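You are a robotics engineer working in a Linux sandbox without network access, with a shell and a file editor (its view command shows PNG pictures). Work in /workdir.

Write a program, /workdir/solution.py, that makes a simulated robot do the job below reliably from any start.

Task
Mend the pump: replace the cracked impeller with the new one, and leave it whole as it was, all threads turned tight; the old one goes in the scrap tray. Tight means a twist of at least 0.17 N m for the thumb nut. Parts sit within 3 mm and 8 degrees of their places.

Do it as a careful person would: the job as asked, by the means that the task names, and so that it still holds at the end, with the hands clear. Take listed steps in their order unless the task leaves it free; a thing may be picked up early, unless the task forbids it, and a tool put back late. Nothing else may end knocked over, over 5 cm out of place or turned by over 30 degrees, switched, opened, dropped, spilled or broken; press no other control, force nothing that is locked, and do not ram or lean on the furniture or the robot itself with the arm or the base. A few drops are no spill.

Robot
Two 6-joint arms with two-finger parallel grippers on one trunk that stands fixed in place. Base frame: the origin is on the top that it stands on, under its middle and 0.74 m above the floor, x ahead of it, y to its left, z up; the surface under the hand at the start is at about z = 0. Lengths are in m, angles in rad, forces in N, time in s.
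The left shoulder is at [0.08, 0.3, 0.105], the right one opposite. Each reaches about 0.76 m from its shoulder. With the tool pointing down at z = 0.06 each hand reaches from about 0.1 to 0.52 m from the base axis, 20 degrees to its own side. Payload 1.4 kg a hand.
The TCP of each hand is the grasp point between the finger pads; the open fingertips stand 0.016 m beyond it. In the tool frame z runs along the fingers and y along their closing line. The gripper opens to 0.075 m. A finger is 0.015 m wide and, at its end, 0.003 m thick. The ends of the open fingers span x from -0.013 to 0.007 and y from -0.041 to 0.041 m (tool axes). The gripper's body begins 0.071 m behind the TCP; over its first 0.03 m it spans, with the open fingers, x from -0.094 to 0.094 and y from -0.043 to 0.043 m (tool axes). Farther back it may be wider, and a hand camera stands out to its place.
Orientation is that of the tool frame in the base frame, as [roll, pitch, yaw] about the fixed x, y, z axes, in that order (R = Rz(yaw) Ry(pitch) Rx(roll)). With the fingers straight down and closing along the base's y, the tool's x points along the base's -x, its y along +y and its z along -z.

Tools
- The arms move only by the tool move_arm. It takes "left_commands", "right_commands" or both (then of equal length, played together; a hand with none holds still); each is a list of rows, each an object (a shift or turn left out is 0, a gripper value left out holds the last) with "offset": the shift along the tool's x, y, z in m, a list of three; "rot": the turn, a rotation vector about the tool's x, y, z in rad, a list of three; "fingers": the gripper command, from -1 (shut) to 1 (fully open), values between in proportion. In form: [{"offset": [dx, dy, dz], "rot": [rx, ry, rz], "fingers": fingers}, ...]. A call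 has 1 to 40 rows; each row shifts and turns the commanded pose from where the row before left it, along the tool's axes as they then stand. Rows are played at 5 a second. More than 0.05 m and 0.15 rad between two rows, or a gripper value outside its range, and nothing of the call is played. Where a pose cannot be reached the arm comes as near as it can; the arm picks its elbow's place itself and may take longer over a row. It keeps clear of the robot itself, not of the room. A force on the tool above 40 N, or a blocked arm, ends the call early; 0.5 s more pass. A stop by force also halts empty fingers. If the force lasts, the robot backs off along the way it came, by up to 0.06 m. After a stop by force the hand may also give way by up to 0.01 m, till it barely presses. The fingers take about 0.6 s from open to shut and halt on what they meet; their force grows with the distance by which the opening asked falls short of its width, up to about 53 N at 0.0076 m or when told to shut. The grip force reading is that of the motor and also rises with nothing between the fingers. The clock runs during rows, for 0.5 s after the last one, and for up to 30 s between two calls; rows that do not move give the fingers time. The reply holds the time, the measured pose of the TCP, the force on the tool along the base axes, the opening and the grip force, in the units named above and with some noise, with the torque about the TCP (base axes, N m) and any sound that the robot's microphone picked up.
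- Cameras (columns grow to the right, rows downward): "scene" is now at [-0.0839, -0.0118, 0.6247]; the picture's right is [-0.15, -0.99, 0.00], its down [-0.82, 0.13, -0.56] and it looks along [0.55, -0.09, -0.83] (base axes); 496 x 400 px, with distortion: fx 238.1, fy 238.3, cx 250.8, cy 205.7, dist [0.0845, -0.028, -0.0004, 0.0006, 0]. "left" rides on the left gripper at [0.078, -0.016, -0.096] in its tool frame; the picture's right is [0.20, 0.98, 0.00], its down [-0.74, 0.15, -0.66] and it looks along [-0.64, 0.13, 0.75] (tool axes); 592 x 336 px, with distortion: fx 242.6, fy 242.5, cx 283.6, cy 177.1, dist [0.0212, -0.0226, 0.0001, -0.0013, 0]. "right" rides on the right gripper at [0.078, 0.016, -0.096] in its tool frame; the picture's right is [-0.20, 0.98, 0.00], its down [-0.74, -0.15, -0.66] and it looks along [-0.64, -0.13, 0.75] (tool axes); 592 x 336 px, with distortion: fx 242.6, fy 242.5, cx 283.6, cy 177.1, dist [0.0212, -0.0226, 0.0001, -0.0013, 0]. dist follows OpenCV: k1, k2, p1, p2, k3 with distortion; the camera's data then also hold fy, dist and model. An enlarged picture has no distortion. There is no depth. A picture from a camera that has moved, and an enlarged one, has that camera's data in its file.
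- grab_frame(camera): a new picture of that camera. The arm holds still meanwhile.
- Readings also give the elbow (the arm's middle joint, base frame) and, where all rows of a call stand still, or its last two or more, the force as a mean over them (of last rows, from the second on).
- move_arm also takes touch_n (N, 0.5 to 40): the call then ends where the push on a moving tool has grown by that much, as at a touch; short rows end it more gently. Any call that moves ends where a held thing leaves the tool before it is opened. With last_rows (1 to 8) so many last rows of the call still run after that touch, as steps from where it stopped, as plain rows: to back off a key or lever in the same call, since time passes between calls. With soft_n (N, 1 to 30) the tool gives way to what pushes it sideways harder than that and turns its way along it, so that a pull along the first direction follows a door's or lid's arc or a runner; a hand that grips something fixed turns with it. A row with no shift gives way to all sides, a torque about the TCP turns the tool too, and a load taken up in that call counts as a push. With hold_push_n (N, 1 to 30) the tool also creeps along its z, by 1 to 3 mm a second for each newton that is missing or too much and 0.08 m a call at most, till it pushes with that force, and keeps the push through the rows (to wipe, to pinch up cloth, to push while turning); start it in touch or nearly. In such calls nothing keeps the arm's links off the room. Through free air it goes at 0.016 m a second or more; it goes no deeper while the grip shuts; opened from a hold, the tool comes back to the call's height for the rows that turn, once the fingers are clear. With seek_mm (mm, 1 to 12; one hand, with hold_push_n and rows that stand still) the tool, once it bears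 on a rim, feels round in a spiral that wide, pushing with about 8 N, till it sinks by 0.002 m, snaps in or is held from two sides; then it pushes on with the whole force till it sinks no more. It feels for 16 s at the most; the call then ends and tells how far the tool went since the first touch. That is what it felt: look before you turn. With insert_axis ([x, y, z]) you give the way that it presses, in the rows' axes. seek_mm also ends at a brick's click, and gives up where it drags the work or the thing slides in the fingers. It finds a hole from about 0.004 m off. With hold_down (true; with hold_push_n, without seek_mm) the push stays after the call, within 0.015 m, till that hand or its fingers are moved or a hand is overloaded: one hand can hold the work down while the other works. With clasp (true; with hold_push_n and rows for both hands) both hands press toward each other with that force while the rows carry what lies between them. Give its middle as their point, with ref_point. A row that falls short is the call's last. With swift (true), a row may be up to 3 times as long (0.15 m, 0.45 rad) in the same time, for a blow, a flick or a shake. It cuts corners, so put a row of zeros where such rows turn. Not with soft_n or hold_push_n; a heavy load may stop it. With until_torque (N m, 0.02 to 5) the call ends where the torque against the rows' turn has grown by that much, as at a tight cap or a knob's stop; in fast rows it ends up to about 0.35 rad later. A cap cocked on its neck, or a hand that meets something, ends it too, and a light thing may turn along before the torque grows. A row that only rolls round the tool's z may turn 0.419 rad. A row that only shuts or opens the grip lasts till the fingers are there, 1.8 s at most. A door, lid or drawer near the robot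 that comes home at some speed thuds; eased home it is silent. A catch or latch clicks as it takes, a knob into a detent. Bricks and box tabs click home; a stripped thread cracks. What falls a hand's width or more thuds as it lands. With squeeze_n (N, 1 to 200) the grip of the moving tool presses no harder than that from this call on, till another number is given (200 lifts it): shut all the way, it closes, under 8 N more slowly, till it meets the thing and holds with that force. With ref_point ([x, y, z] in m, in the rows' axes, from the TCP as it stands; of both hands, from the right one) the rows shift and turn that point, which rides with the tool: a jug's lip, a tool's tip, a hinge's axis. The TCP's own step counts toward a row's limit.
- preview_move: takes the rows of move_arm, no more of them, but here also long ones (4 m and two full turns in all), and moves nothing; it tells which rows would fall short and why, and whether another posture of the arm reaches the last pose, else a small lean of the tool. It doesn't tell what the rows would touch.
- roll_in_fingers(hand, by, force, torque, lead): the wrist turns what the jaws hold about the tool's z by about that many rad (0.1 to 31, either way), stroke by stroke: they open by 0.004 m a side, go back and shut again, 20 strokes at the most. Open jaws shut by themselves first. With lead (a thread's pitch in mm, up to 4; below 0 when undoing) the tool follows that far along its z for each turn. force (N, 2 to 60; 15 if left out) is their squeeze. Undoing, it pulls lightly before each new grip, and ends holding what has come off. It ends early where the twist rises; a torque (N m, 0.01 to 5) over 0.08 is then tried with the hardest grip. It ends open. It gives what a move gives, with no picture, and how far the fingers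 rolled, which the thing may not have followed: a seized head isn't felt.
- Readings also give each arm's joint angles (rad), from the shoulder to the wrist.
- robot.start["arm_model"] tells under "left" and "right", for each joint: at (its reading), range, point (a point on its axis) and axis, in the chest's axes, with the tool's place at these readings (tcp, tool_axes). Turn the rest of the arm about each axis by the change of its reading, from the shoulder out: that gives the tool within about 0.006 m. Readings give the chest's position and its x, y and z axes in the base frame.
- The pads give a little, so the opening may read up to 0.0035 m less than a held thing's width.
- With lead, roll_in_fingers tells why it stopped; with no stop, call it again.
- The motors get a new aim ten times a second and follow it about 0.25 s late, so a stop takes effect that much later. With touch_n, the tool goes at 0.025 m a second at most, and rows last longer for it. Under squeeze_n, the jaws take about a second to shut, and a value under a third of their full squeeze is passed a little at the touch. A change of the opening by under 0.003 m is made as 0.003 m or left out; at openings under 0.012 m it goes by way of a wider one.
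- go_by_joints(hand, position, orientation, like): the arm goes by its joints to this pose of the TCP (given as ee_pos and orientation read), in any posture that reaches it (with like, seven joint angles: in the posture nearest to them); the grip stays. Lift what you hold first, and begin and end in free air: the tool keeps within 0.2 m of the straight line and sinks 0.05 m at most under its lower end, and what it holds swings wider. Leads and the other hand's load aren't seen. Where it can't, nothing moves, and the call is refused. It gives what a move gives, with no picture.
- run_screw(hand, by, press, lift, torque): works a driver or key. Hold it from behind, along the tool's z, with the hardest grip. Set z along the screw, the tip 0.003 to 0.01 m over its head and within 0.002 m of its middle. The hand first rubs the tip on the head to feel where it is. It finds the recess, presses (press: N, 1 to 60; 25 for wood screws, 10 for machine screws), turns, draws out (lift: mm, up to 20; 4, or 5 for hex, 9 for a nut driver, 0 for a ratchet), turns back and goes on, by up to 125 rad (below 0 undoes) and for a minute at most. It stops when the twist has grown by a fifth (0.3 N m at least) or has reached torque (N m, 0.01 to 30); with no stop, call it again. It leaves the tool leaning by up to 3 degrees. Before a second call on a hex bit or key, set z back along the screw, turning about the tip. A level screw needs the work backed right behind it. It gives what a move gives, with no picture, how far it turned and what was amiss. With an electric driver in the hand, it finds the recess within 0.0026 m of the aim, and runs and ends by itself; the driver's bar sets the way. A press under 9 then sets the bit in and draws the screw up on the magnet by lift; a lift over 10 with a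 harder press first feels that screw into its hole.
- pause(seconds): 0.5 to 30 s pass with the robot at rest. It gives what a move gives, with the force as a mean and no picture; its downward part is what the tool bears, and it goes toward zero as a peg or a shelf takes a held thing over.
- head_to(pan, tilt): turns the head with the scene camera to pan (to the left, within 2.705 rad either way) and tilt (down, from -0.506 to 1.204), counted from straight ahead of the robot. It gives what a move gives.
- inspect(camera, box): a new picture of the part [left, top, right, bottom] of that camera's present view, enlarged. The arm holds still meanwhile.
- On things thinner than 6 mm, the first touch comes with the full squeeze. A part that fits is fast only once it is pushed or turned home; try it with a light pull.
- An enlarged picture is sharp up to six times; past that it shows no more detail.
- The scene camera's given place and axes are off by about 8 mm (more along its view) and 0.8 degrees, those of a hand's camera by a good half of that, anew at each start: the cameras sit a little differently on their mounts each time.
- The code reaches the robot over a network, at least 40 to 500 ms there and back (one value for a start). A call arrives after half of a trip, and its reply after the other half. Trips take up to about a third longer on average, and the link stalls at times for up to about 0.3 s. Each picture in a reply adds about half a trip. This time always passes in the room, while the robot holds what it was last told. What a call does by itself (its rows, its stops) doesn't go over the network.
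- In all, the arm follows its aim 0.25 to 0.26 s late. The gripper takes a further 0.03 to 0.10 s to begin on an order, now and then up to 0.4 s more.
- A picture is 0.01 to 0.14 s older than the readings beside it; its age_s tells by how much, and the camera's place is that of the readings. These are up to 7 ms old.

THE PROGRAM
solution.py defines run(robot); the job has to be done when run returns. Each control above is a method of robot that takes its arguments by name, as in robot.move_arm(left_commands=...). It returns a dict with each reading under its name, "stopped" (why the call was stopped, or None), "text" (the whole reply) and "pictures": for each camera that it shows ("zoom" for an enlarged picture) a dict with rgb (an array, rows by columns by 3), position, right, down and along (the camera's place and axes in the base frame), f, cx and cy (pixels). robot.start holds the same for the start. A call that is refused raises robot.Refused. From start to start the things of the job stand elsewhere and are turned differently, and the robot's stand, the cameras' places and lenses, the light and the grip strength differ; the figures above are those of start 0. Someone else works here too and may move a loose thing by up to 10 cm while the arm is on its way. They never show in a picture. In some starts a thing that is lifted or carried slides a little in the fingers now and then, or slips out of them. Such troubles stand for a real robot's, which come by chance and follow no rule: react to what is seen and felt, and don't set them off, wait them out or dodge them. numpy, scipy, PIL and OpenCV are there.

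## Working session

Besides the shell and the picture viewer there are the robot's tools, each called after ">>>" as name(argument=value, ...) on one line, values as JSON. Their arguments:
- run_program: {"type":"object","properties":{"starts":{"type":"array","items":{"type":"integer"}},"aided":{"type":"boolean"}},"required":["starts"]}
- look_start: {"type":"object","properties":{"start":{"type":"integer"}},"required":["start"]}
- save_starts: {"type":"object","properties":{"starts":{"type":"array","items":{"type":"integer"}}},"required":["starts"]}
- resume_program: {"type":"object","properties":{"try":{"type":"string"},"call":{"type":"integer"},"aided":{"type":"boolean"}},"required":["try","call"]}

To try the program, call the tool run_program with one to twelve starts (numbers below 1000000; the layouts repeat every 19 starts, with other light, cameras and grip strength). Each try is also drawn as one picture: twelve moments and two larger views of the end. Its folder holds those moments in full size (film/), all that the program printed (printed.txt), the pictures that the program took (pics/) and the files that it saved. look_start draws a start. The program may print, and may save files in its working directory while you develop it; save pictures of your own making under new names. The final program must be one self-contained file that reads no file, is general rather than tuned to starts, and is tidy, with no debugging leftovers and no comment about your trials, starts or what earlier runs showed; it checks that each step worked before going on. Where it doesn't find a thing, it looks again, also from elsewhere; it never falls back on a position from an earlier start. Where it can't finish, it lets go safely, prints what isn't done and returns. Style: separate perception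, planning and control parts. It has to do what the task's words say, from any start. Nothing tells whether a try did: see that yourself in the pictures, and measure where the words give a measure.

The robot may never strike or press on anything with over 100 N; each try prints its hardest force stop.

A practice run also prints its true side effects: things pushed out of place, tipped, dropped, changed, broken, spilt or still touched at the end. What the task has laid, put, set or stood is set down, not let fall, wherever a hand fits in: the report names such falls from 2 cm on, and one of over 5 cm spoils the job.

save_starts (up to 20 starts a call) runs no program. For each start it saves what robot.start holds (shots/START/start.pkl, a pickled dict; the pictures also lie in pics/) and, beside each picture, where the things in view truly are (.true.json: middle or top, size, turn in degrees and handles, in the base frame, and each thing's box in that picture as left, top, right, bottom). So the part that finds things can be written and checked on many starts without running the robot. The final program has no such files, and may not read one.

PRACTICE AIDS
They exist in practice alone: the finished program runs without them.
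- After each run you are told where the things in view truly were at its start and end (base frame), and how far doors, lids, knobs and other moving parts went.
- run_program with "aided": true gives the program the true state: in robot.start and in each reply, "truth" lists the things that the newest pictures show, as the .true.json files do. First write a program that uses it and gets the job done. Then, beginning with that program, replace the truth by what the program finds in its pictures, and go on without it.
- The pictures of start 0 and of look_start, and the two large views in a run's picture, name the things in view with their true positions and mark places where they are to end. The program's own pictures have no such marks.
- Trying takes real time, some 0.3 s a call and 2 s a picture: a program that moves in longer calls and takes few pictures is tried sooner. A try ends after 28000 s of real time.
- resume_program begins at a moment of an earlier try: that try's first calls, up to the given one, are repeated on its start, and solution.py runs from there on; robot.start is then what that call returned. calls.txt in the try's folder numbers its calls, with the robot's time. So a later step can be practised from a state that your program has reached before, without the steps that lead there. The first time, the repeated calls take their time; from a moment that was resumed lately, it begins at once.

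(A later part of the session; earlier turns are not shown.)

```bash
cd /workdir && cat src/5_job.py
```

```text
# ======================================================================================
# The job
# ======================================================================================

LEAD = 0.001 / (2 * np.pi)  # of the studs' thread, per radian
THREAD_START = 0.082        # height of a nut's foot where its thread takes
TIGHT, TWIST = 0.17, 0.29   # N m: the twist that is asked for, and the twist aimed at
NUT_OPENING = 0.034
FIRM, SLIPPING = 200, 30    # squeezes: the hardest, and one that slips before a nut is strained


class Part:
    """A loose part: its size as tiers of (radius, top), how to hold it and where it is."""

    def __init__(self, name, shape, tiers, hold_at, width, squeeze=FIRM, period=None, soft=False):
        self.name, self.shape, self.tiers = name, shape, tiers
        self.radius, self.height = tiers[0][0], tiers[-1][1]
        self.hold_at, self.width, self.squeeze, self.period, self.soft = hold_at, width, squeeze, period, soft
        self.least_width, self.open_width = width * (0.3 if soft else 0.75), width + 0.02
        self.pose = self.grip = None
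        self.fitted = True

    def solids(self, margin=0.0):
        return [drum(radius + margin, -margin / 2, top + margin / 2) for radius, top in self.tiers]

    def bounds(self, margin=0.0):
        return np.vstack(self.solids(margin))

    def grasp_point(self):
        return apply(self.pose, self.hold_at * UP)


class Job:
    def __init__(self, robot):
        self.robot = robot
        self.arms = [Arm(robot, side) for side in ("left", "right")]
        impeller = [(0.0278, 0.0205), (0.0082, 0.039)]
        self.nuts = [Part(f"thumb nut {k + 1}", nut_shape(EITHER), [(0.0115, 0.016)], 0.0245, 0.023) for k in range(3)]
        self.cover = Part("cover", cover_shape() + holes_shape(), [(0.05, 0.004), (0.015, 0.025)], 0.0235, 0.026, period=2 * np.pi / 3)
        self.old = Part("cracked impeller", stem_shape(), impeller, 0.042, 0.016)
        self.new = Part("new impeller", stem_shape() + vanes_shape(), impeller, 0.042, 0.016, 12, np.pi / 3, soft=True)
        self.new.fitted = False
        self.parts = self.nuts + [self.cover, self.old, self.new]
        self.pump = self.tray = self.leaflet = None
        self.sighted, self.away, self.drag = set(), set(), []

    # ---- what is where

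    def on_pump(self, offset=(0, 0, 0), z=0.0, yaw=0.0):
        return self.pump @ placed(*offset[:2], z, yaw)

    def pump_shape(self, leave_out=None):
        """The pump as it stands now; a part that is being worked on only hides what is behind it."""
        shape = board_shape()
        if not self.cover.fitted:
            inside = self.old.fitted or self.new.fitted
            shape += flange_shape() + Shape(posts=[(0, 0, FLANGE, 0.089, 0.0085)] * inside)
            return sum((stud_shape(FLANGE).mapped(shift=stud) for stud in STUDS), shape)
        shape += cover_shape().mapped(shift=FLANGE * UP)
        for nut, stud in zip(self.nuts, STUDS):
            if not nut.fitted:
                shape += stud_shape(COVER_TOP).mapped(shift=stud)
                continue
            standing = nut_shape(-YELLOW).mapped(shift=stud + nut.pose[2, 3] * UP)
            shape += Shape(posts=standing.posts) if nut is leave_out else standing
        return shape

    def blocks(self, arm, leave_out=(), pump=True):
        """What an arm has to keep clear of."""
        other = next(each for each in self.arms if each is not arm)
        found = [self.leaflet, Block.standing(np.eye(4), 1.0, radius=0.05),
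                 Block(other.pose @ pose((0, 0, -0.13)), (0.1, 0.055, 0.15))]
        found += [Block.standing(placed(*each.chain.foot[:2]), 0.15, radius=0.07) for each in self.arms]
        if "tray" not in leave_out:
            found.append(Block.standing(self.tray, TRAY_TOP, TRAY_HALF))
        if pump:
            found += [Block.standing(self.pump, BOARD_TOP + 0.002, BOARD_HALF), Block.standing(self.pump, 0.062, (0.014, 0.087)),
                      Block.standing(self.pump, 0.089, radius=0.05)]
        for part in self.parts:
            if part not in leave_out and part is not arm.holds and part.pose is not None and (pump or not part.fitted):
                found += [Block.standing(levelled(part.pose), top, radius=radius) for radius, top in part.tiers]
        return found

    def load_points(self, arm):
        points = hand_points(arm.opening)
        return np.vstack([points, apply(arm.holds.grip, arm.holds.bounds())]) if arm.holds else points

    # ---- moving about

    def travel(self, arm, goal, opening=None, leave_out=()):
        """Takes an arm to a tool pose over everything in between; the other arm makes way first."""
        for other in self.arms:
            if other is not arm and other.side in self.away:
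                self.go_home(other)
        self.away.add(arm.side)
        points = self.load_points(arm) if opening is None else np.vstack([hand_points(arm.opening), hand_points(opening)])
        for _ in range(3):
            if arm.glide(*route(arm.chain, arm.q, goal, points, self.blocks(arm, leave_out)), opening=opening):
                return
        raise Trouble(f"the {arm.side} arm is blocked")

    def go_home(self, arm):
        self.away.discard(arm.side)
        arm.glide(*route(arm.chain, arm.q, arm.home, self.load_points(arm), self.blocks(arm)))

    def resting_place(self, arm, part):
        """A free place on the table, near the pump and in easy reach."""
        spots = np.array(list(itertools.product(np.arange(0.15, 0.45, 0.015), np.arange(-0.33, 0.34, 0.015), [0.002])))
        blocks = self.blocks(arm, [part])
        room = np.min([block.distance(spots) for block in blocks], axis=0) - part.radius
        reach = np.linalg.norm((spots - arm.chain.foot)[:, :2], axis=1)
        offset = spots - self.pump[:3, 3]
        costs = (np.linalg.norm(offset, axis=1) + 0.3 * offset[:, 0].clip(0) + 2 * (0.045 - room).clip(0) + 20 * (0.02 - room).clip(0)
                 + 3 * (0.2 - reach).clip(0) + 3 * (reach - 0.38).clip(0))
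        choices = []
        for k in np.argsort(costs)[:12]:
            spot = spots[k] * (1, 1, 0)
            _, cost = best_grasp(arm.chain, spot + part.hold_at * UP, 0.04, hand_points(part.open_width), blocks)
            choices.append((costs[k] + 0.05 * cost, tuple(spot)))
        return np.array(min(choices)[1])

    # ---- looking from the hand

    def sight_pump(self, arm, leave_out=None, span=0.006):
        """Calibrates an arm on the pump where it stands; gives the picture with its camera put right."""
        for span in (span, 0.02, 0.04):
            margin = 0.006 + span
            rings = [ring(0.055 + margin, 0.06), ring(0.04 + margin, 0.1)] + [ring(0.1, BOARD_TOP)] * (arm.holds is self.cover)
            view = arm.look(apply(self.pump, np.vstack(rings)))
            clear = arm.past_fingers(view)
            if arm.holds:
                clear = clear.covering([apply(arm.pose @ arm.holds.grip, solid) for solid in arm.holds.solids(0.001)])
            fit = locate(clear, self.pump_shape(leave_out), self.pump, span, 0.6 * span * (span > 0.01),
                         spread=arm.uncertainty(self.pump, span))
            if fit.support > 0.5 and fit.count > 40:
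                arm.correct(self.pump @ inverse(fit.pose) @ arm.pose)
                view.pose = arm.pose @ arm.mount
                return view
        raise Trouble("the pump was not recognised from the hand")

    def meet_pump(self, arm):
        """An arm's first look at the pump, from a safe distance."""
        if arm.side in self.sighted:
            return
        if not arm.find_camera():
            raise Trouble(f"the fingers were not recognised in the {arm.side} camera")
        centre = self.pump[:3, 3]
        spot = centre + 0.04 * unit((arm.chain.foot - centre) * (1, 1, 0)) + 0.145 * UP
        self.travel(arm, best_grasp(arm.chain, spot, 0, hand_points(WIDEST), self.blocks(arm))[0])
        self.sight_pump(arm, span=0.035)
        self.sight_pump(arm)
        self.sighted.add(arm.side)

    def regard_grip(self, arm, view=None):
        """Measures how the held part sits in the fingers."""
        part = arm.holds
        view = view or arm.look(apply(arm.pose @ part.grip, part.bounds(0.012)))
        squash = (part.grip[1, :3], (arm.opening + 0.0011) / part.width) if part.soft else None
        spread = (0.003, 0.003, 0.003, 0.03, 0.03, 0.1 if part.period else 1e-3)
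        fit = locate(arm.past_fingers(view), part.shape, arm.pose @ part.grip, 0.003, spread=spread, squash=squash)
        if fit.support > 0.4:
            part.grip = inverse(arm.pose) @ fit.pose
        return fit.support > 0.4

    # ---- picking and placing

    def close_on(self, arm, part, squeeze=None):
        """Shuts the fingers on a part; tells whether they met it."""
        arm.shut(squeeze or part.squeeze)
        if not part.least_width < arm.opening < part.width + 0.003:
            return False
        if part.period is None:
            part.pose = placed(*part.pose[:3, 3], tool_yaw(arm.pose))
        arm.holds, part.grip = part, inverse(arm.pose) @ part.pose
        part.grip[1, 3] = 0
        return True

    def come_down_on(self, arm, part, goal, opening):
        """Lowers the open fingers round a part that stands right under them."""
        above = raised(goal, part.height - part.hold_at + 0.016 + 0.004)
        if np.linalg.norm(gap(arm.pose, above)[:3]) > 0.004:
            arm.move(above, opening=opening)
        arm.settle(arm.chain, above, (0.0018, 0.0018, 0.005, 0.02, 0.02, 0.05), tries=4)
        arm.move(goal, 0.006)
        arm.settle(arm.chain, goal, (0.0025, 0.0025, 0.002, 0.02, 0.02, 0.05), tries=3)
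        return abs(arm.pose[2, 3] - goal[2, 3]) < 0.004

    def take_from_pump(self, arm, part, roll, opening):
        """Grips a part that sits in the pump."""
        goal = arm.chain.tool_at(part.grasp_point(), roll)
        self.travel(arm, raised(goal, part.height - part.hold_at + 0.026), opening)
        for _ in range(3):
            self.sight_pump(arm)
            if self.come_down_on(arm, part, goal, opening) and self.close_on(arm, part):
                return
            arm.let_go(opening)
            arm.move(raised(goal, 0.018))
        raise Trouble(f"the {part.name} could not be gripped")

    def pick_up(self, arm, part, extra=lambda T: 0.0):
        """Finds a part that stands loose, grips it and lifts it a little."""
        for _ in range(5):
            points, blocks = hand_points(part.open_width), self.blocks(arm, [part])
            goal, _ = best_grasp(arm.chain, part.grasp_point(), 0.04, points, blocks, extra)
            self.travel(arm, raised(goal, 0.04), part.open_width)
            for span in (0.02, 0.005):
                view = arm.past_fingers(arm.look(apply(part.pose, part.bounds(span + 0.008))))
                yaws = np.arange(-0.5, 0.5, 0.125 / part.period) * part.period if part.period and span > 0.01 else (0,)
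                fit = locate(view, part.shape, part.pose, span, 0.004, yaws, (0.02, 0.02, 0.003, 0.01, 0.01, 0.3 if part.period else 1e-3))
                if fit.support < 0.45:
                    break
                part.pose = fit.pose
                goal = pointing_down(part.grasp_point(), tool_yaw(goal))
                if span > 0.01:
                    goal, _ = best_grasp(arm.chain, part.grasp_point(), 0.04, points, blocks, extra)
                    self.travel(arm, raised(goal, part.height - part.hold_at + 0.024), leave_out=[part])
            else:
                if self.come_down_on(arm, part, goal, part.open_width) and self.close_on(arm, part):
                    arm.move(raised(arm.pose, 0.015))
                    return
                arm.let_go(part.open_width)
                arm.move(raised(goal, 0.04))
                continue
            self.search(part)
        raise Trouble(f"the {part.name} could not be picked up")

    def set_down(self, arm, spot, leave_out=()):
        """Stands the held part on a spot, feeling for the surface, and rises from it."""
        part = arm.holds
        blocks = self.blocks(arm, leave_out)
        tool, _ = best_grasp(arm.chain, spot + part.hold_at * UP, 0.04, hand_points(part.open_width), blocks)
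        goal = pose(spot, levelled(tool @ part.grip)[:3, :3])
        self.travel(arm, raised(goal, 0.02) @ inverse(part.grip), leave_out=leave_out)
        self.regard_grip(arm)
        chain = arm.chain.carrying(part.grip)
        arm.move(raised(goal, 0.004) @ inverse(part.grip), 0.006)
        arm.slide(chain, raised(goal, -0.012), most_force=4)
        part.pose = levelled(arm.pose @ part.grip)
        arm.let_go(part.open_width)
        arm.move(raised(arm.pose, part.height - part.hold_at + 0.028), 0.012)

    def hover(self, arm, aim):
        """Holds the part where a dip of the shoulder will bring it to the aim, as the camera confirms."""
        part = arm.holds
        tolerance = np.array([0.0007, 0.0007, 0.002, 0.02, 0.02, 0.009 if part is self.cover else 0.04])
        for looks in range(5):
            self.regard_grip(arm, self.sight_pump(arm))
            chain = arm.chain.carrying(part.grip)
            q = chain.solve(aim, arm.q)
            q[SHOULDER] += 0.0045 / chain.pose_and_jacobian(q)[1][2, SHOULDER]
            miss = gap(chain.pose(arm.q), chain.pose(q))
            if looks == 4 or max(np.hypot(*miss[:2]) / tolerance[0], *np.abs(miss / tolerance)) < 1.3:
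                return chain
            if np.linalg.norm(miss[:3]) > 0.005:
                arm.move(chain.pose(q) @ inverse(part.grip), 0.005)
            arm.settle(chain, chain.pose(q), tolerance, tries=6)

    def mate(self, arm, contact, force):
        """Brings the held part over the pose where it meets the pump and lets it sink in a little."""
        part = arm.holds
        tool = raised(contact, 0.012) @ inverse(part.grip)
        self.travel(arm, tool @ pose((-0.03 * (part is self.cover), 0, 0)))
        for aside in [(0, 0), (0, 0)] + [0.0013 * spot[:2] for spot in ring(1, 0, 6)]:
            aim = pose((*aside, 0)) @ contact
            chain = self.hover(arm, aim)
            arm.dip(chain, chain.pose(arm.q)[2, 3] - contact[2, 3] + 0.005, force=1.0)
            axis = placed(*aim[:2, 3], 0, heading(chain.pose(arm.q)[:3, 0]))
            if chain.pose(arm.q)[2, 3] > contact[2, 3] - 0.003:
                arm.slide(chain, raised(axis, contact[2, 3] - 0.007), force)
            if chain.pose(arm.q)[2, 3] < contact[2, 3] - 0.003:
                return chain, pose((*-np.array(aside), 0)) @ axis
            arm.slide(chain, raised(aim, 0.005), force)
        raise Trouble(f"the {part.name} would not go in")

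    # ---- the thumb nuts

    def nut_rolls(self, arm, nut, stud):
        position = self.on_pump(stud, COVER_TOP + 0.003 + nut.hold_at)[:3, 3]
        low, high = stroke_range(arm.chain, position, 0.012, hand_points(NUT_OPENING), self.blocks(arm, pump=False))
        if high - low < 0.5:
            raise Trouble(f"there is no room to turn the {nut.name}")
        return low, high

    def wind(self, arm, nut, roll, push=0.0, rest=0):
        """Turns a gripped nut until the tool has this roll, following its thread."""
        start = arm.chain.roll_of(arm.pose)
        centre = np.r_[nut.pose[:2, 3], arm.pose[2, 3]]
        poses = arm.chain.sweep(arm.chain.tool_at(centre, start),
                                arm.chain.tool_at(centre + ((roll - start) * LEAD - push) * UP, roll), turn_pace=0.38)
        arm.play(arm.led(arm.chain.follow(poses, arm.q)), rest=rest)
        angle = wrap(arm.chain.roll_of(arm.pose) - roll) + roll - start
        nut.pose = raised(nut.pose, angle * LEAD)
        return angle

    def swing_back(self, arm, nut, roll, trim):
        """Opens the fingers and turns them back round a nut; trim learns what the swing misses by."""
        arm.holds = None
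        goal = arm.chain.tool_at(nut.grasp_point(), roll)
        start = arm.chain.tool_at(nut.grasp_point(), arm.chain.roll_of(arm.pose))
        poses = arm.chain.sweep(start, pose(trim) @ goal, turn_pace=0.38)
        arm.play([arm.q, NUT_OPENING] + arm.led(arm.chain.follow(poses, arm.q)), rest=0)
        trim[:] = np.clip(trim + 0.5 * gap(arm.pose, goal)[:3], -0.003, 0.003)

    def gauge_nut(self, arm, nut, stud):
        """Measures how high a nut stands on its stud."""
        view = arm.past_fingers(self.sight_pump(arm, nut))
        fit = locate(view, nut_shape(-YELLOW), self.on_pump(stud, nut.pose[2, 3]), 0.003, spread=(0.0002, 0.0002, 0.004, 0.003, 0.003, 1e-3))
        if fit.support > 0.35:
            nut.pose = self.on_pump(stud, fit.pose[2, 3])

    def regrip(self, arm, nut, stud, roll, trim, look, squeeze=FIRM):
        self.swing_back(arm, nut, roll, trim)
        for _ in range(3):
            if look:
                self.gauge_nut(arm, nut, stud)
            arm.settle(arm.chain, arm.chain.tool_at(nut.grasp_point(), roll), (0.0025, 0.0025, 0.0025, 0.025, 0.025, 0.1), tries=3)
            if self.close_on(arm, nut, squeeze):
                return
            arm.let_go(NUT_OPENING)
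            look = True
        raise Trouble(f"the {nut.name} could not be gripped")

    def leave_nut(self, arm):
        arm.let_go(NUT_OPENING)
        arm.move(raised(arm.pose, 0.02), 0.012)

    def unscrew(self, nut, stud):
        arm = self.worker
        low, high = self.nut_rolls(arm, nut, stud)
        self.take_from_pump(arm, nut, low, NUT_OPENING)
        trim, turned = np.zeros(3), 0.0
        for strokes in itertools.count():
            turned += self.wind(arm, nut, high)
            if nut.pose[2, 3] > THREAD_START - 0.0003:
                height = arm.pose[2, 3]
                upright = arm.chain.tool_at(np.r_[arm.pose[:2, 3], height], high)
                arm.move(raised(upright, 0.007))
                if arm.pose[2, 3] > height + 0.0015:
                    arm.slide(arm.chain, raised(upright, 0.011), most_force=7)
                    if arm.pose[2, 3] > height + 0.007:
                        break
                    arm.move(upright)
            if turned > 14 * 2 * np.pi:
                raise Trouble(f"the {nut.name} does not come off")
            self.regrip(arm, nut, stud, low, trim, look=strokes % 4 == 0)
        nut.fitted = False
        self.set_down(arm, self.resting_place(arm, nut))

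    def screw_on(self, nut, stud):
        arm = self.worker
        low, high = self.nut_rolls(arm, nut, stud)
        self.pick_up(arm, nut)
        contact = self.on_pump(stud, STUD_TIP)
        contact = placed(*contact[:3, 3], tool_yaw(arm.chain.tool_at(contact[:3, 3], high)))
        chain, axis = self.mate(arm, contact, 2)
        arm.slide(chain, raised(axis, THREAD_START - 0.003), most_force=2)
        nut.fitted, nut.pose = True, self.on_pump(stud, chain.pose(arm.q)[2, 3])
        trim = np.zeros(3)
        for strokes in range(60):
            left = (nut.pose[2, 3] - COVER_TOP) / LEAD
            self.wind(arm, nut, max(low, high - left), push=0.002 * (nut.pose[2, 3] > THREAD_START - 0.001))
            if left < high - low:
                return self.leave_nut(arm)
            self.drag.append(arm.twist)
            look = strokes % 3 == 0 or nut.pose[2, 3] > THREAD_START - 0.001 or left < 2 * (high - low)
            self.regrip(arm, nut, stud, high, trim, look, SLIPPING)
        raise Trouble(f"the {nut.name} does not run down its stud")

    def tighten(self, nut, stud):
        """Turns a nut on in small steps until the twist, less the arm's own drag, is well above tight."""
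        arm = self.worker
        low, high = self.nut_rolls(arm, nut, stud)
        drag = np.clip(np.median(self.drag), 0.04, 0.12)
        self.take_from_pump(arm, nut, high, NUT_OPENING)
        twists = [0.0]
        for _ in range(6):
            centre, roll = np.r_[nut.pose[:2, 3], arm.pose[2, 3]], high
            while roll > low:
                roll -= 0.06 if max(twists[-3:]) > 0.08 else 0.18
                arm.play(arm.led([arm.chain.solve(arm.chain.tool_at(centre, roll), arm.q)]), rest=2)
                twists.append(arm.twist - drag)
                slipping = sum(twist > 1.2 * TIGHT for twist in twists) >= 10
                if min(twists[-1], twists[-2] + 0.07) >= TWIST or slipping:
                    nut.pose = self.on_pump(stud, COVER_TOP)
                    return self.leave_nut(arm)
            self.regrip(arm, nut, stud, high, np.zeros(3), look=True)
        raise Trouble(f"the {nut.name} does not get tight")

    # ---- the cover and the impellers

    def free_roll(self, arm, part, lift):
        tool, _ = best_grasp(arm.chain, part.grasp_point() + lift * UP, 0.012, hand_points(part.open_width), self.blocks(arm, pump=False))
        return arm.chain.roll_of(tool)

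    def draw_out(self, arm, part, lift, most_force):
        self.meet_pump(arm)
        self.take_from_pump(arm, part, self.free_roll(arm, part, lift), part.open_width)
        chain = arm.chain.carrying(part.grip)
        arm.slide(chain, raised(part.pose, lift + 0.003), most_force)
        if chain.pose(arm.q)[2, 3] < part.pose[2, 3] + lift - 0.002:
            raise Trouble(f"the {part.name} is stuck")
        part.fitted = False

    def take_off_cover(self):
        self.draw_out(self.worker, self.cover, 0.019, 20)
        self.set_down(self.worker, self.resting_place(self.worker, self.cover))

    def scrap_old(self):
        arm = self.arm_for(self.old.grasp_point() + 0.03 * UP, self.tray[:3, 3] + 0.06 * UP)
        self.draw_out(arm, self.old, 0.026, 33)
        self.set_down(arm, self.tray[:3, 3] + TRAY_FLOOR * UP, ["tray"])

    def entry_cost(self, arm, part, T, height):
        """The cost of the best pose in which a part gripped by tool pose T can meet the pump, and that pose."""
        grip = inverse(T) @ levelled(part.pose) if arm.holds is None else part.grip
        points, blocks, choices = hand_points(part.open_width), self.blocks(arm, pump=False), []
        for yaw in np.arange(0, 2 * np.pi - 0.01, part.period):
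            contact = self.on_pump(z=height, yaw=yaw + self.vane_angle * (part is self.new))
            tool = contact @ inverse(grip)
            if abs(arm.chain.roll_of(tool)) < MOST_ROLL - 0.1:
                turned = part is self.cover and yaw > 0
                choices.append((grasp_cost(arm.chain, raised(tool, 0.005), 0.01, points, blocks) + 3 * turned, contact))
        return min(choices + [(1e3, None)], key=lambda choice: choice[0])

    def put_in(self, arm, part, height, seat, entry_force, home_force):
        self.meet_pump(arm)
        self.pick_up(arm, part, lambda T: self.entry_cost(arm, part, T, height)[0])
        chain, axis = self.mate(arm, self.entry_cost(arm, part, arm.pose, height)[1], entry_force)
        arm.shut(FIRM)
        arm.slide(chain, raised(axis, seat - 0.012), home_force)
        part.fitted, part.pose = True, raised(axis, chain.pose(arm.q)[2, 3])
        arm.let_go(part.open_width)
        arm.move(raised(arm.pose, 0.022), 0.012)

    def fit_new(self):
        arm = self.arm_for(self.new.grasp_point() + 0.02 * UP, self.on_pump(z=0.12)[:3, 3])
        self.put_in(arm, self.new, FLANGE, SEAT, 13, 28)
        view = arm.past_fingers(self.sight_pump(arm))
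        fit = locate(view, seated_shape(), self.new.pose, 0.003, spread=(0.0003, 0.0003, 0.005, 0.03, 0.03, 0.1))

    def put_on_cover(self):
        self.put_in(self.worker, self.cover, STUD_TIP, FLANGE, 2, 8)

    def arm_for(self, *positions):
        def cost(arm):
            blocks = [self.leaflet]
            return sum(best_grasp(arm.chain, position, 0.01, hand_points(0.04), blocks)[1]
                       + np.linalg.norm(position - arm.chain.foot) for position in positions)
        return min(self.arms, key=cost)

    def begin(self):
        self.survey()
        self.worker = min(self.arms, key=lambda arm: np.linalg.norm(arm.chain.foot - self.pump[:3, 3]))
        self.cover.pose, self.old.pose = self.on_pump(z=FLANGE), self.on_pump(z=SEAT)
        for nut, stud in zip(self.nuts, STUDS):
            nut.pose = self.on_pump(stud, COVER_TOP)
        self.vane_angle = np.pi / 6
        self.meet_pump(self.worker)

    def steps(self):
        nuts = list(zip(self.nuts, STUDS))
        return ([("find the parts", self.begin)]
                + [(f"take off {nut.name}", self.unscrew, nut, stud) for nut, stud in nuts]
                + [("take off the cover", self.take_off_cover), ("scrap the cracked impeller", self.scrap_old),
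                   ("fit the new impeller", self.fit_new), ("put the cover on", self.put_on_cover)]
                + [(f"screw on {nut.name}", self.screw_on, nut, stud) for nut, stud in nuts]
                + [(f"tighten {nut.name}", self.tighten, nut, stud) for nut, stud in nuts[::-1]]
                + [("clear the hands", lambda: self.go_home(self.worker))])
```

```bash
cd /workdir && cat src/harness.py mk.py lg.sh; cat dev/show.py; cat dev/ck.py; ls runs/022_start0 runs/022_start0/pics | head -40
```

```text
# ---------------------------------------------------------------- development harness
import pickle, traceback, time, sys
np.set_printoptions(precision=4, suppress=True, linewidth=200)
PICS = []; SEEN = set()
def log(*a):
    with open('log.txt', 'a') as f: print(*a, file=f)
def mm(v): return '[' + ' '.join('%.1f' % (1000 * x) for x in v) + ']'
def dg(v): return '[' + ' '.join('%.1f' % np.degrees(x) for x in v) + ']'
class Counted:
    def __init__(s, robot, n=0): s.robot, s.n, s.start, s.Refused, s.last = robot, n, robot.start, robot.Refused, robot.start
    def __getattr__(s, k):
        if k.startswith('__'): raise AttributeError(k)
        def f(**kw):
            s.n += 1
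            r = getattr(s.robot, k)(**kw)
            if 'time_s' in r and 'left_ee_pos' in r: s.last = r
            if r.get('truth'):
                s.truth = r['truth']
                for t in s.truth:
                    if 'centre' not in t or t['name'] == 'scrap': continue
                    key = (t['name'], tuple(t['centre']), t['yaw'], t.get('tilt'))
                    if key not in SEEN: SEEN.add(key); log('      T', *key)
            extra = [l for l in r['text'].split('\n') if not l.startswith(('left_', 'right_', 'chest', 'head', 'time_s', 'left joints', 'right joints'))]
            if k in ('move_arm', 'go_by_joints') and (r.get('stopped') or extra): log('!!', s.n, k, r.get('stopped'), *extra)
            return r
        return f
def caller(depth=2):
    names = []; f = sys._getframe(depth)
    while f and len(names) < 3:
        if f.f_code.co_name not in ('wrapper', 'glide', 'run', '<lambda>', 'drive'): names.append(f.f_code.co_name)
        f = f.f_back
    return '<'.join(names)
_play = Arm.play
def play(s, *a, **k):
    try: return _play(s, *a, **k)
    finally:
        T = s.pose; r = s.robot.last; P = T @ s.holds.grip if s.holds else None
        log(s.robot.n, '%.0f' % r['time_s'], s.side[0], caller(), mm(T[:3, 3]), dg(T[:2, 2]), 'roll %.2f' % s.chain.roll_of(T), 'lag', (s.lag * 1000).round().astype(int),
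            'f', r[s.side + '_wrist_force'], 'mz', r[s.side + '_wrist_torque'][2], 'w', s.opening, *(['part', mm(P[:3, 3])] if s.holds else []))
Arm.play = play
_locate = locate
def locate(view, shape, guess, *a, **k):
    t = time.time(); fit = _locate(view, shape, guess, *a, **k); d = gap(guess, fit.pose)
    log('   fit', len(PICS), caller(), '%.2f' % fit.support, fit.count, 'at', mm(fit.pose[:3, 3]), 'by', mm(d[:3]), dg(d[3:]), '%.1fs' % (time.time() - t))
    v = copy.copy(view); v.channels = None; v.rgb = cv2.imencode('.png', view.rgb)[1]; v.covered = cv2.imencode('.png', view.covered)[1]
    PICS.append(dict(view=v.__dict__, edges=shape.edges.tobytes(), posts=shape.posts, solids=shape.solids, guess=guess, a=a, k=k, fit=fit.pose, support=fit.support, tag=caller()))
    return fit
_correct = Arm.correct
def correct(s, T):
    d = gap(s.pose, T); _correct(s, T)
    log('   corrected', mm(d[:3]), dg(d[3:]), 'bias', dg(s.errors[:6]), mm(s.errors[6:8]), dg(s.errors[8:]))
Arm.correct = correct
def true_survey(s):
    tr = {t['name']: t for t in s.robot.start['truth']}
    at = lambda n, dy=0: placed(*tr[n]['centre'][:2], 0, np.radians(tr[n]['yaw'] + dy))
    s.pump, s.tray, s.new.pose = at('pump cover', 90), at('scrap tray'), at('new impeller')
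    s.leaflet = Block(at('pump leaflet', 90) @ pose((-.096, 0, 0), turn([0, np.radians(27), 0])) @ pose((.05, 0, .15)), (.05, .21, .15))
def true_search(s, part):
    s.robot.grab_frame(camera='scene')
    ts = [t for t in s.robot.truth if t['name'].replace('pump ', '') in part.name and 'centre' in t]
    t = min(ts, key=lambda t: np.linalg.norm(t['centre'] - part.pose[:3, 3])); log('TRUE SEARCH', t)
    part.pose = placed(*t['centre'][:2], 0, np.radians(t['yaw']))
if not hasattr(Job, 'survey'): Job.survey = true_survey
if not hasattr(Job, 'search'): Job.search = true_search
CLASSES = {c.__name__: c for c in (Job, Arm, Part, Chain, Block, Shape, View)}
class Saver(pickle.Pickler):
    def persistent_id(s, o):
        if isinstance(o, Counted): return 'robot'
        if isinstance(o, type) and o.__name__ in CLASSES: return o.__name__
class Loader(pickle.Unpickler):
    def persistent_load(s, k): return s.robot if k == 'robot' else CLASSES[k]
def checkpoint(job, k):
    Saver(open('ck_%s.pkl' % k, 'wb')).dump((job, job.robot.n, job.robot.start.get('arm_model')))
    log('CHECKPOINT', k, 'call', job.robot.n)
def restore(robot, path):
    l = Loader(open('/workdir/runs/' + path, 'rb')); l.robot = Counted(robot)
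    job, l.robot.n, _ = l.load()
    l.robot.start = dict(robot.start, arm_model=_, pictures={a.side: None for a in job.arms})
    global Arm
    real, Arm = Arm, lambda *a: None
    try: fresh = Job(l.robot)
    finally: Arm = real
    for k, v in fresh.__dict__.items(): job.__dict__.setdefault(k, v)
    for old, new in zip(job.parts, fresh.parts):
        old.__dict__.update({k: v for k, v in new.__dict__.items() if k not in ('pose', 'grip', 'fitted') or k not in old.__dict__})
    return job
def drive(robot, ck=None, first=0, last=99, then=None):
    job = restore(robot, ck) if ck else Job(Counted(robot))
    try:
        for k, (name, step, *args) in list(enumerate(job.steps()))[first:last + 1]:
            log('=== STEP', k, name); step(*args); checkpoint(job, k)
        if then: then(job)
    except Exception:
        log(traceback.format_exc()); print(traceback.format_exc()[-400:])
    finally:
        pickle.dump(PICS, open('fits.pkl', 'wb'))
import sys,glob
src=''.join(open(f).read() for f in sorted(glob.glob('/workdir/src/[0-9]*.py')))
open('/workdir/dev/prog.py','w').write(src)
if len(sys.argv)>1:
    a=sys.argv[1]
    src+=open('/workdir/src/harness.py').read()+'\n'+(open(a).read() if a.endswith('.py') else 'def run(robot): drive(robot, %s)\n'%a)
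open('/workdir/solution.py','w').write(src.rstrip('\n')+'\n')
compile(src,'solution.py','exec')
#!/bin/bash
# lg.sh run from to : compact log
sed -n "${2:-1},${3:-99999}p" runs/$1/log.txt | sed -E 's/<<module>//; s/<_run_code//; s/ bias .*//; s/  +/ /g; s/\[ /[/g' | cut -c1-${W:-190}
"""python dev/show.py run out idx... : draws the fits of a run"""
import sys,pickle
sys.path.insert(0,'/workdir/dev')
from prog import *
def load(run):
    return pickle.load(open('/workdir/runs/%s/fits.pkl'%run,'rb'))
def mkview(p):
    v=View.__new__(View); v.__dict__=dict(p['view']); v.rgb=cv2.imdecode(v.rgb,1); v.covered=cv2.imdecode(v.covered,0); v.channels=channels(v.rgb,0.8); return v
def mkshape(p): return Shape([np.frombuffer(p['edges'],EDGE).copy()],p['posts'],p['solids'])
def draw(v,shape,T,label='',S=2,guess=None):
    im=cv2.resize(v.rgb,None,fx=S,fy=S,interpolation=cv2.INTER_CUBIC)
    cs,_=cv2.findContours(cv2.resize(v.covered,None,fx=S,fy=S,interpolation=cv2.INTER_NEAREST),cv2.RETR_LIST,cv2.CHAIN_APPROX_NONE)
    cv2.drawContours(im,cs,-1,(0,128,255),1)
    if shape is not None:
        sh,px,n=shape.seen(v,inverse(v.pose)@T)
        if len(px):
            off,cl=nearest_edges(v,px,n,sh['sign'],2)
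            for p,o,c in zip(px,off,cl): cv2.circle(im,tuple(np.round((p+.5)*S-.5).astype(int)),1,(0,255,0) if abs(o)<1 and c>.3 else (255,0,0),-1)
    cv2.putText(im,label,(5,20),0,.6,(255,255,255),2)
    return im
def sheet(ims,out,cols=2):
    h=max(i.shape[0] for i in ims); w=max(i.shape[1] for i in ims); rows=(len(ims)+cols-1)//cols
    M=np.zeros((rows*h,cols*w,3),np.uint8)
    for k,i in enumerate(ims): M[k//cols*h:k//cols*h+i.shape[0],k%cols*w:k%cols*w+i.shape[1]]=i
    cv2.imwrite(out,M[...,::-1])
if __name__=='__main__':
    P=load(sys.argv[1]); ims=[]; idx=list(map(int,sys.argv[3:]))
    for k in idx:
        p=P[k]; v=mkview(p); sh=mkshape(p)
        if p['k'].get('squash'): sh=sh.mapped(squashing(*p['k']['squash']))
        ims.append(draw(v,sh,p['fit'],'%d %s %.2f'%(k,p['tag'],p['support']),S=1.5 if len(idx)<=4 else 1))
    sheet(ims,sys.argv[2],2 if len(idx)<=6 else 3)
import sys,pickle,types
sys.path.insert(0,'/workdir/dev')
from prog import *
np.set_printoptions(precision=4,suppress=True,linewidth=200)
CLASSES = {c.__name__: c for c in (Job, Arm, Part, Chain, Block, Shape, View)}
class L(pickle.Unpickler):
    def persistent_load(s,k): return None if k=='robot' else CLASSES[k]
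def ck(path): return L(open('/workdir/runs/'+path,'rb')).load()[0]
runs/022_start0:
calls.txt
ck_10.pkl
ck_11.pkl
ck_12.pkl
ck_13.pkl
ck_14.pkl
ck_6.pkl
ck_7.pkl
ck_8.pkl
ck_9.pkl
film
film.png
fits.pkl
log.txt
pics
printed.txt
solution.py

runs/022_start0/pics:
321_zoom.json
321_zoom.png
323_zoom.json
323_zoom.png
330_zoom.json
330_zoom.png
335_zoom.json
335_zoom.png
366_zoom.json
366_zoom.png
368_zoom.json
368_zoom.png
370_zoom.json
370_zoom.png
377_zoom.json
377_zoom.png
385_zoom.json
385_zoom.png
392_zoom.json
392_zoom.png
```

```bash
cd /workdir && wc -l runs/022_start0/log.txt; W=170 ./lg.sh 022_start0 330 | grep -E "tighten|CHECK" | head -90
```

```text
558 runs/022_start0/log.txt
CHECKPOINT 9 call 503
CHECKPOINT 10 call 560
=== STEP 11 tighten thumb nut 3
561 924 r travel<take_from_pump<tighten [311.0 -83.2 118.5] [0.0 0.1] roll 2.05 lag [-2 -14 15 -7 7 -10] f [2.4, 2.7, 1.4] mz -0.02 w 0.0339
 fit 74 sight_pump<take_from_pump<tighten 0.72 358 at [330.7 -47.7 1.1] by [0.7 0.3 1.1] [0.0 -0.0 0.0] 0.1s
566 929 r tighten [309.0 -83.3 101.0] [-0.2 -0.2] roll 1.91 lag [5 12 -8 -3 5 45] f [-1.4, -2.2, 0.0] mz 0.35 w 0.0216 part [309.2 -83.5 76.3]
567 930 r tighten [309.5 -83.9 100.7] [-0.4 -0.3] roll 1.85 lag [4 9 -6 -14 4 46] f [-1.2, -2.2, -0.4] mz 0.29 w 0.0216 part [309.5 -84.1 76.0]
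568 931 r tighten [309.0 -83.4 100.7] [-0.1 -0.2] roll 1.78 lag [3 12 -10 -8 4 33] f [-0.6, -1.9, 0.3] mz 0.23 w 0.0216 part [309.2 -83.6 76.0]
569 932 r tighten [309.6 -84.3 100.7] [-0.4 -0.2] roll 1.71 lag [1 9 -6 -8 2 28] f [-2.1, -2.6, 0.8] mz 0.16 w 0.0213 part [309.6 -84.6 76.0]
570 934 r tighten [309.1 -83.8 100.9] [-0.3 -0.2] roll 1.65 lag [4 10 -6 -13 6 31] f [-1.3, -1.2, -0.8] mz 0.23 w 0.0213 part [309.1 -84.1 76.2]
571 935 r tighten [309.2 -84.3 100.8] [-0.4 -0.2] roll 1.60 lag [2 11 -8 -13 6 38] f [-1.5, -2.8, 0.2] mz 0.3 w 0.0213 part [309.2 -84.6 76.1]
572 936 r tighten [309.1 -84.1 100.9] [-0.4 -0.4] roll 1.55 lag [1 10 -7 -15 5 49] f [-1.0, -3.9, -0.4] mz 0.36 w 0.0213 part [309.1 -84.5 76.2]
573 937 r let_go<leave_nut<tighten [308.6 -84.8 100.5] [-0.6 -0.4] roll 1.56 lag [1 1 -3 -1 2 3] f [-1.1, -1.1, -1.1] mz -0.01 w 0.0342
574 938 r move<leave_nut<tighten [307.6 -85.3 118.5] [-1.0 -0.6] roll 1.56 lag [0 8 -12 6 3 3] f [-1.5, -1.5, -0.8] mz -0.02 w 0.0342
CHECKPOINT 11 call 574
=== STEP 12 tighten thumb nut 2
575 941 r travel<take_from_pump<tighten [311.0 -13.9 118.1] [-0.0 0.0] roll 2.06 lag [11 0 7 -6 8 0] f [1.2, 1.4, 0.8] mz -0.01 w 0.0342
 fit 75 sight_pump<take_from_pump<tighten 0.59 351 at [328.3 -46.5 -0.3] by [-1.7 1.5 -0.3] [0.1 0.1 0.3] 0.1s
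580 946 r tighten [309.7 -12.4 100.9] [-0.1 -0.1] roll 1.90 lag [6 12 -11 5 6 35] f [-0.7, -3.0, 0.1] mz 0.23 w 0.0213 part [308.5 -12.0 75.8]
581 948 r tighten [309.7 -12.3 101.0] [-0.3 -0.3] roll 1.85 lag [4 8 -4 -3 2 44] f [1.6, -0.7, 0.2] mz 0.34 w 0.0213 part [308.5 -11.9 75.9]
582 949 r tighten [310.0 -12.5 100.9] [-0.1 -0.3] roll 1.79 lag [3 11 -10 -8 1 47] f [-0.5, -1.3, 0.2] mz 0.31 w 0.0213 part [308.9 -12.1 75.8]
583 950 r tighten [310.0 -13.2 101.1] [-0.2 -0.4] roll 1.74 lag [3 13 -11 -4 -4 59] f [-0.7, -2.5, 1.2] mz 0.4 w 0.0213 part [308.9 -12.7 76.0]
584 951 r let_go<leave_nut<tighten [310.3 -13.9 101.2] [-0.3 -0.4] roll 1.75 lag [2 1 -1 -1 0 5] f [-1.7, -0.5, -1.0] mz 0.01 w 0.0342
585 952 r move<leave_nut<tighten [310.9 -14.4 120.2] [-0.4 -0.4] roll 1.75 lag [3 9 -10 7 2 3] f [-0.7, -1.3, -0.4] mz -0.01 w 0.0342
CHECKPOINT 12 call 585
=== STEP 13 tighten thumb nut 1
586 955 r travel<take_from_pump<tighten [370.5 -48.6 120.6] [0.2 0.1] roll 2.05 lag [-5 5 9 -9 1 -11] f [1.0, 1.5, 1.7] mz -0.04 w 0.0342
 fit 76 sight_pump<take_from_pump<tighten 0.68 310 at [331.2 -50.3 -1.0] by [1.2 -2.3 -1.0] [-0.2 0.1 -0.3] 0.1s
591 960 r tighten [370.2 -47.0 101.8] [-0.3 -0.1] roll 1.90 lag [4 12 -8 0 7 42] f [-1.9, -2.2, -0.1] mz 0.29 w 0.0213 part [370.1 -47.1 76.3]
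592 962 r tighten [371.2 -48.3 101.5] [-0.4 0.0] roll 1.85 lag [3 13 -10 -4 10 51] f [-0.8, -1.9, 0.1] mz 0.37 w 0.0213 part [371.0 -48.3 76.1]
593 963 r let_go<leave_nut<tighten [371.2 -48.2 101.6] [-0.4 0.0] roll 1.85 lag [0 0 0 0 0 2] f [-1.0, 0.2, -0.3] mz 0.02 w 0.0342
594 964 r move<leave_nut<tighten [370.6 -48.4 121.2] [-0.6 0.2] roll 1.85 lag [1 12 -12 7 1 2] f [-1.6, -1.1, -0.9] mz -0.02 w 0.0342
CHECKPOINT 13 call 594
CHECKPOINT 14 call 595
```

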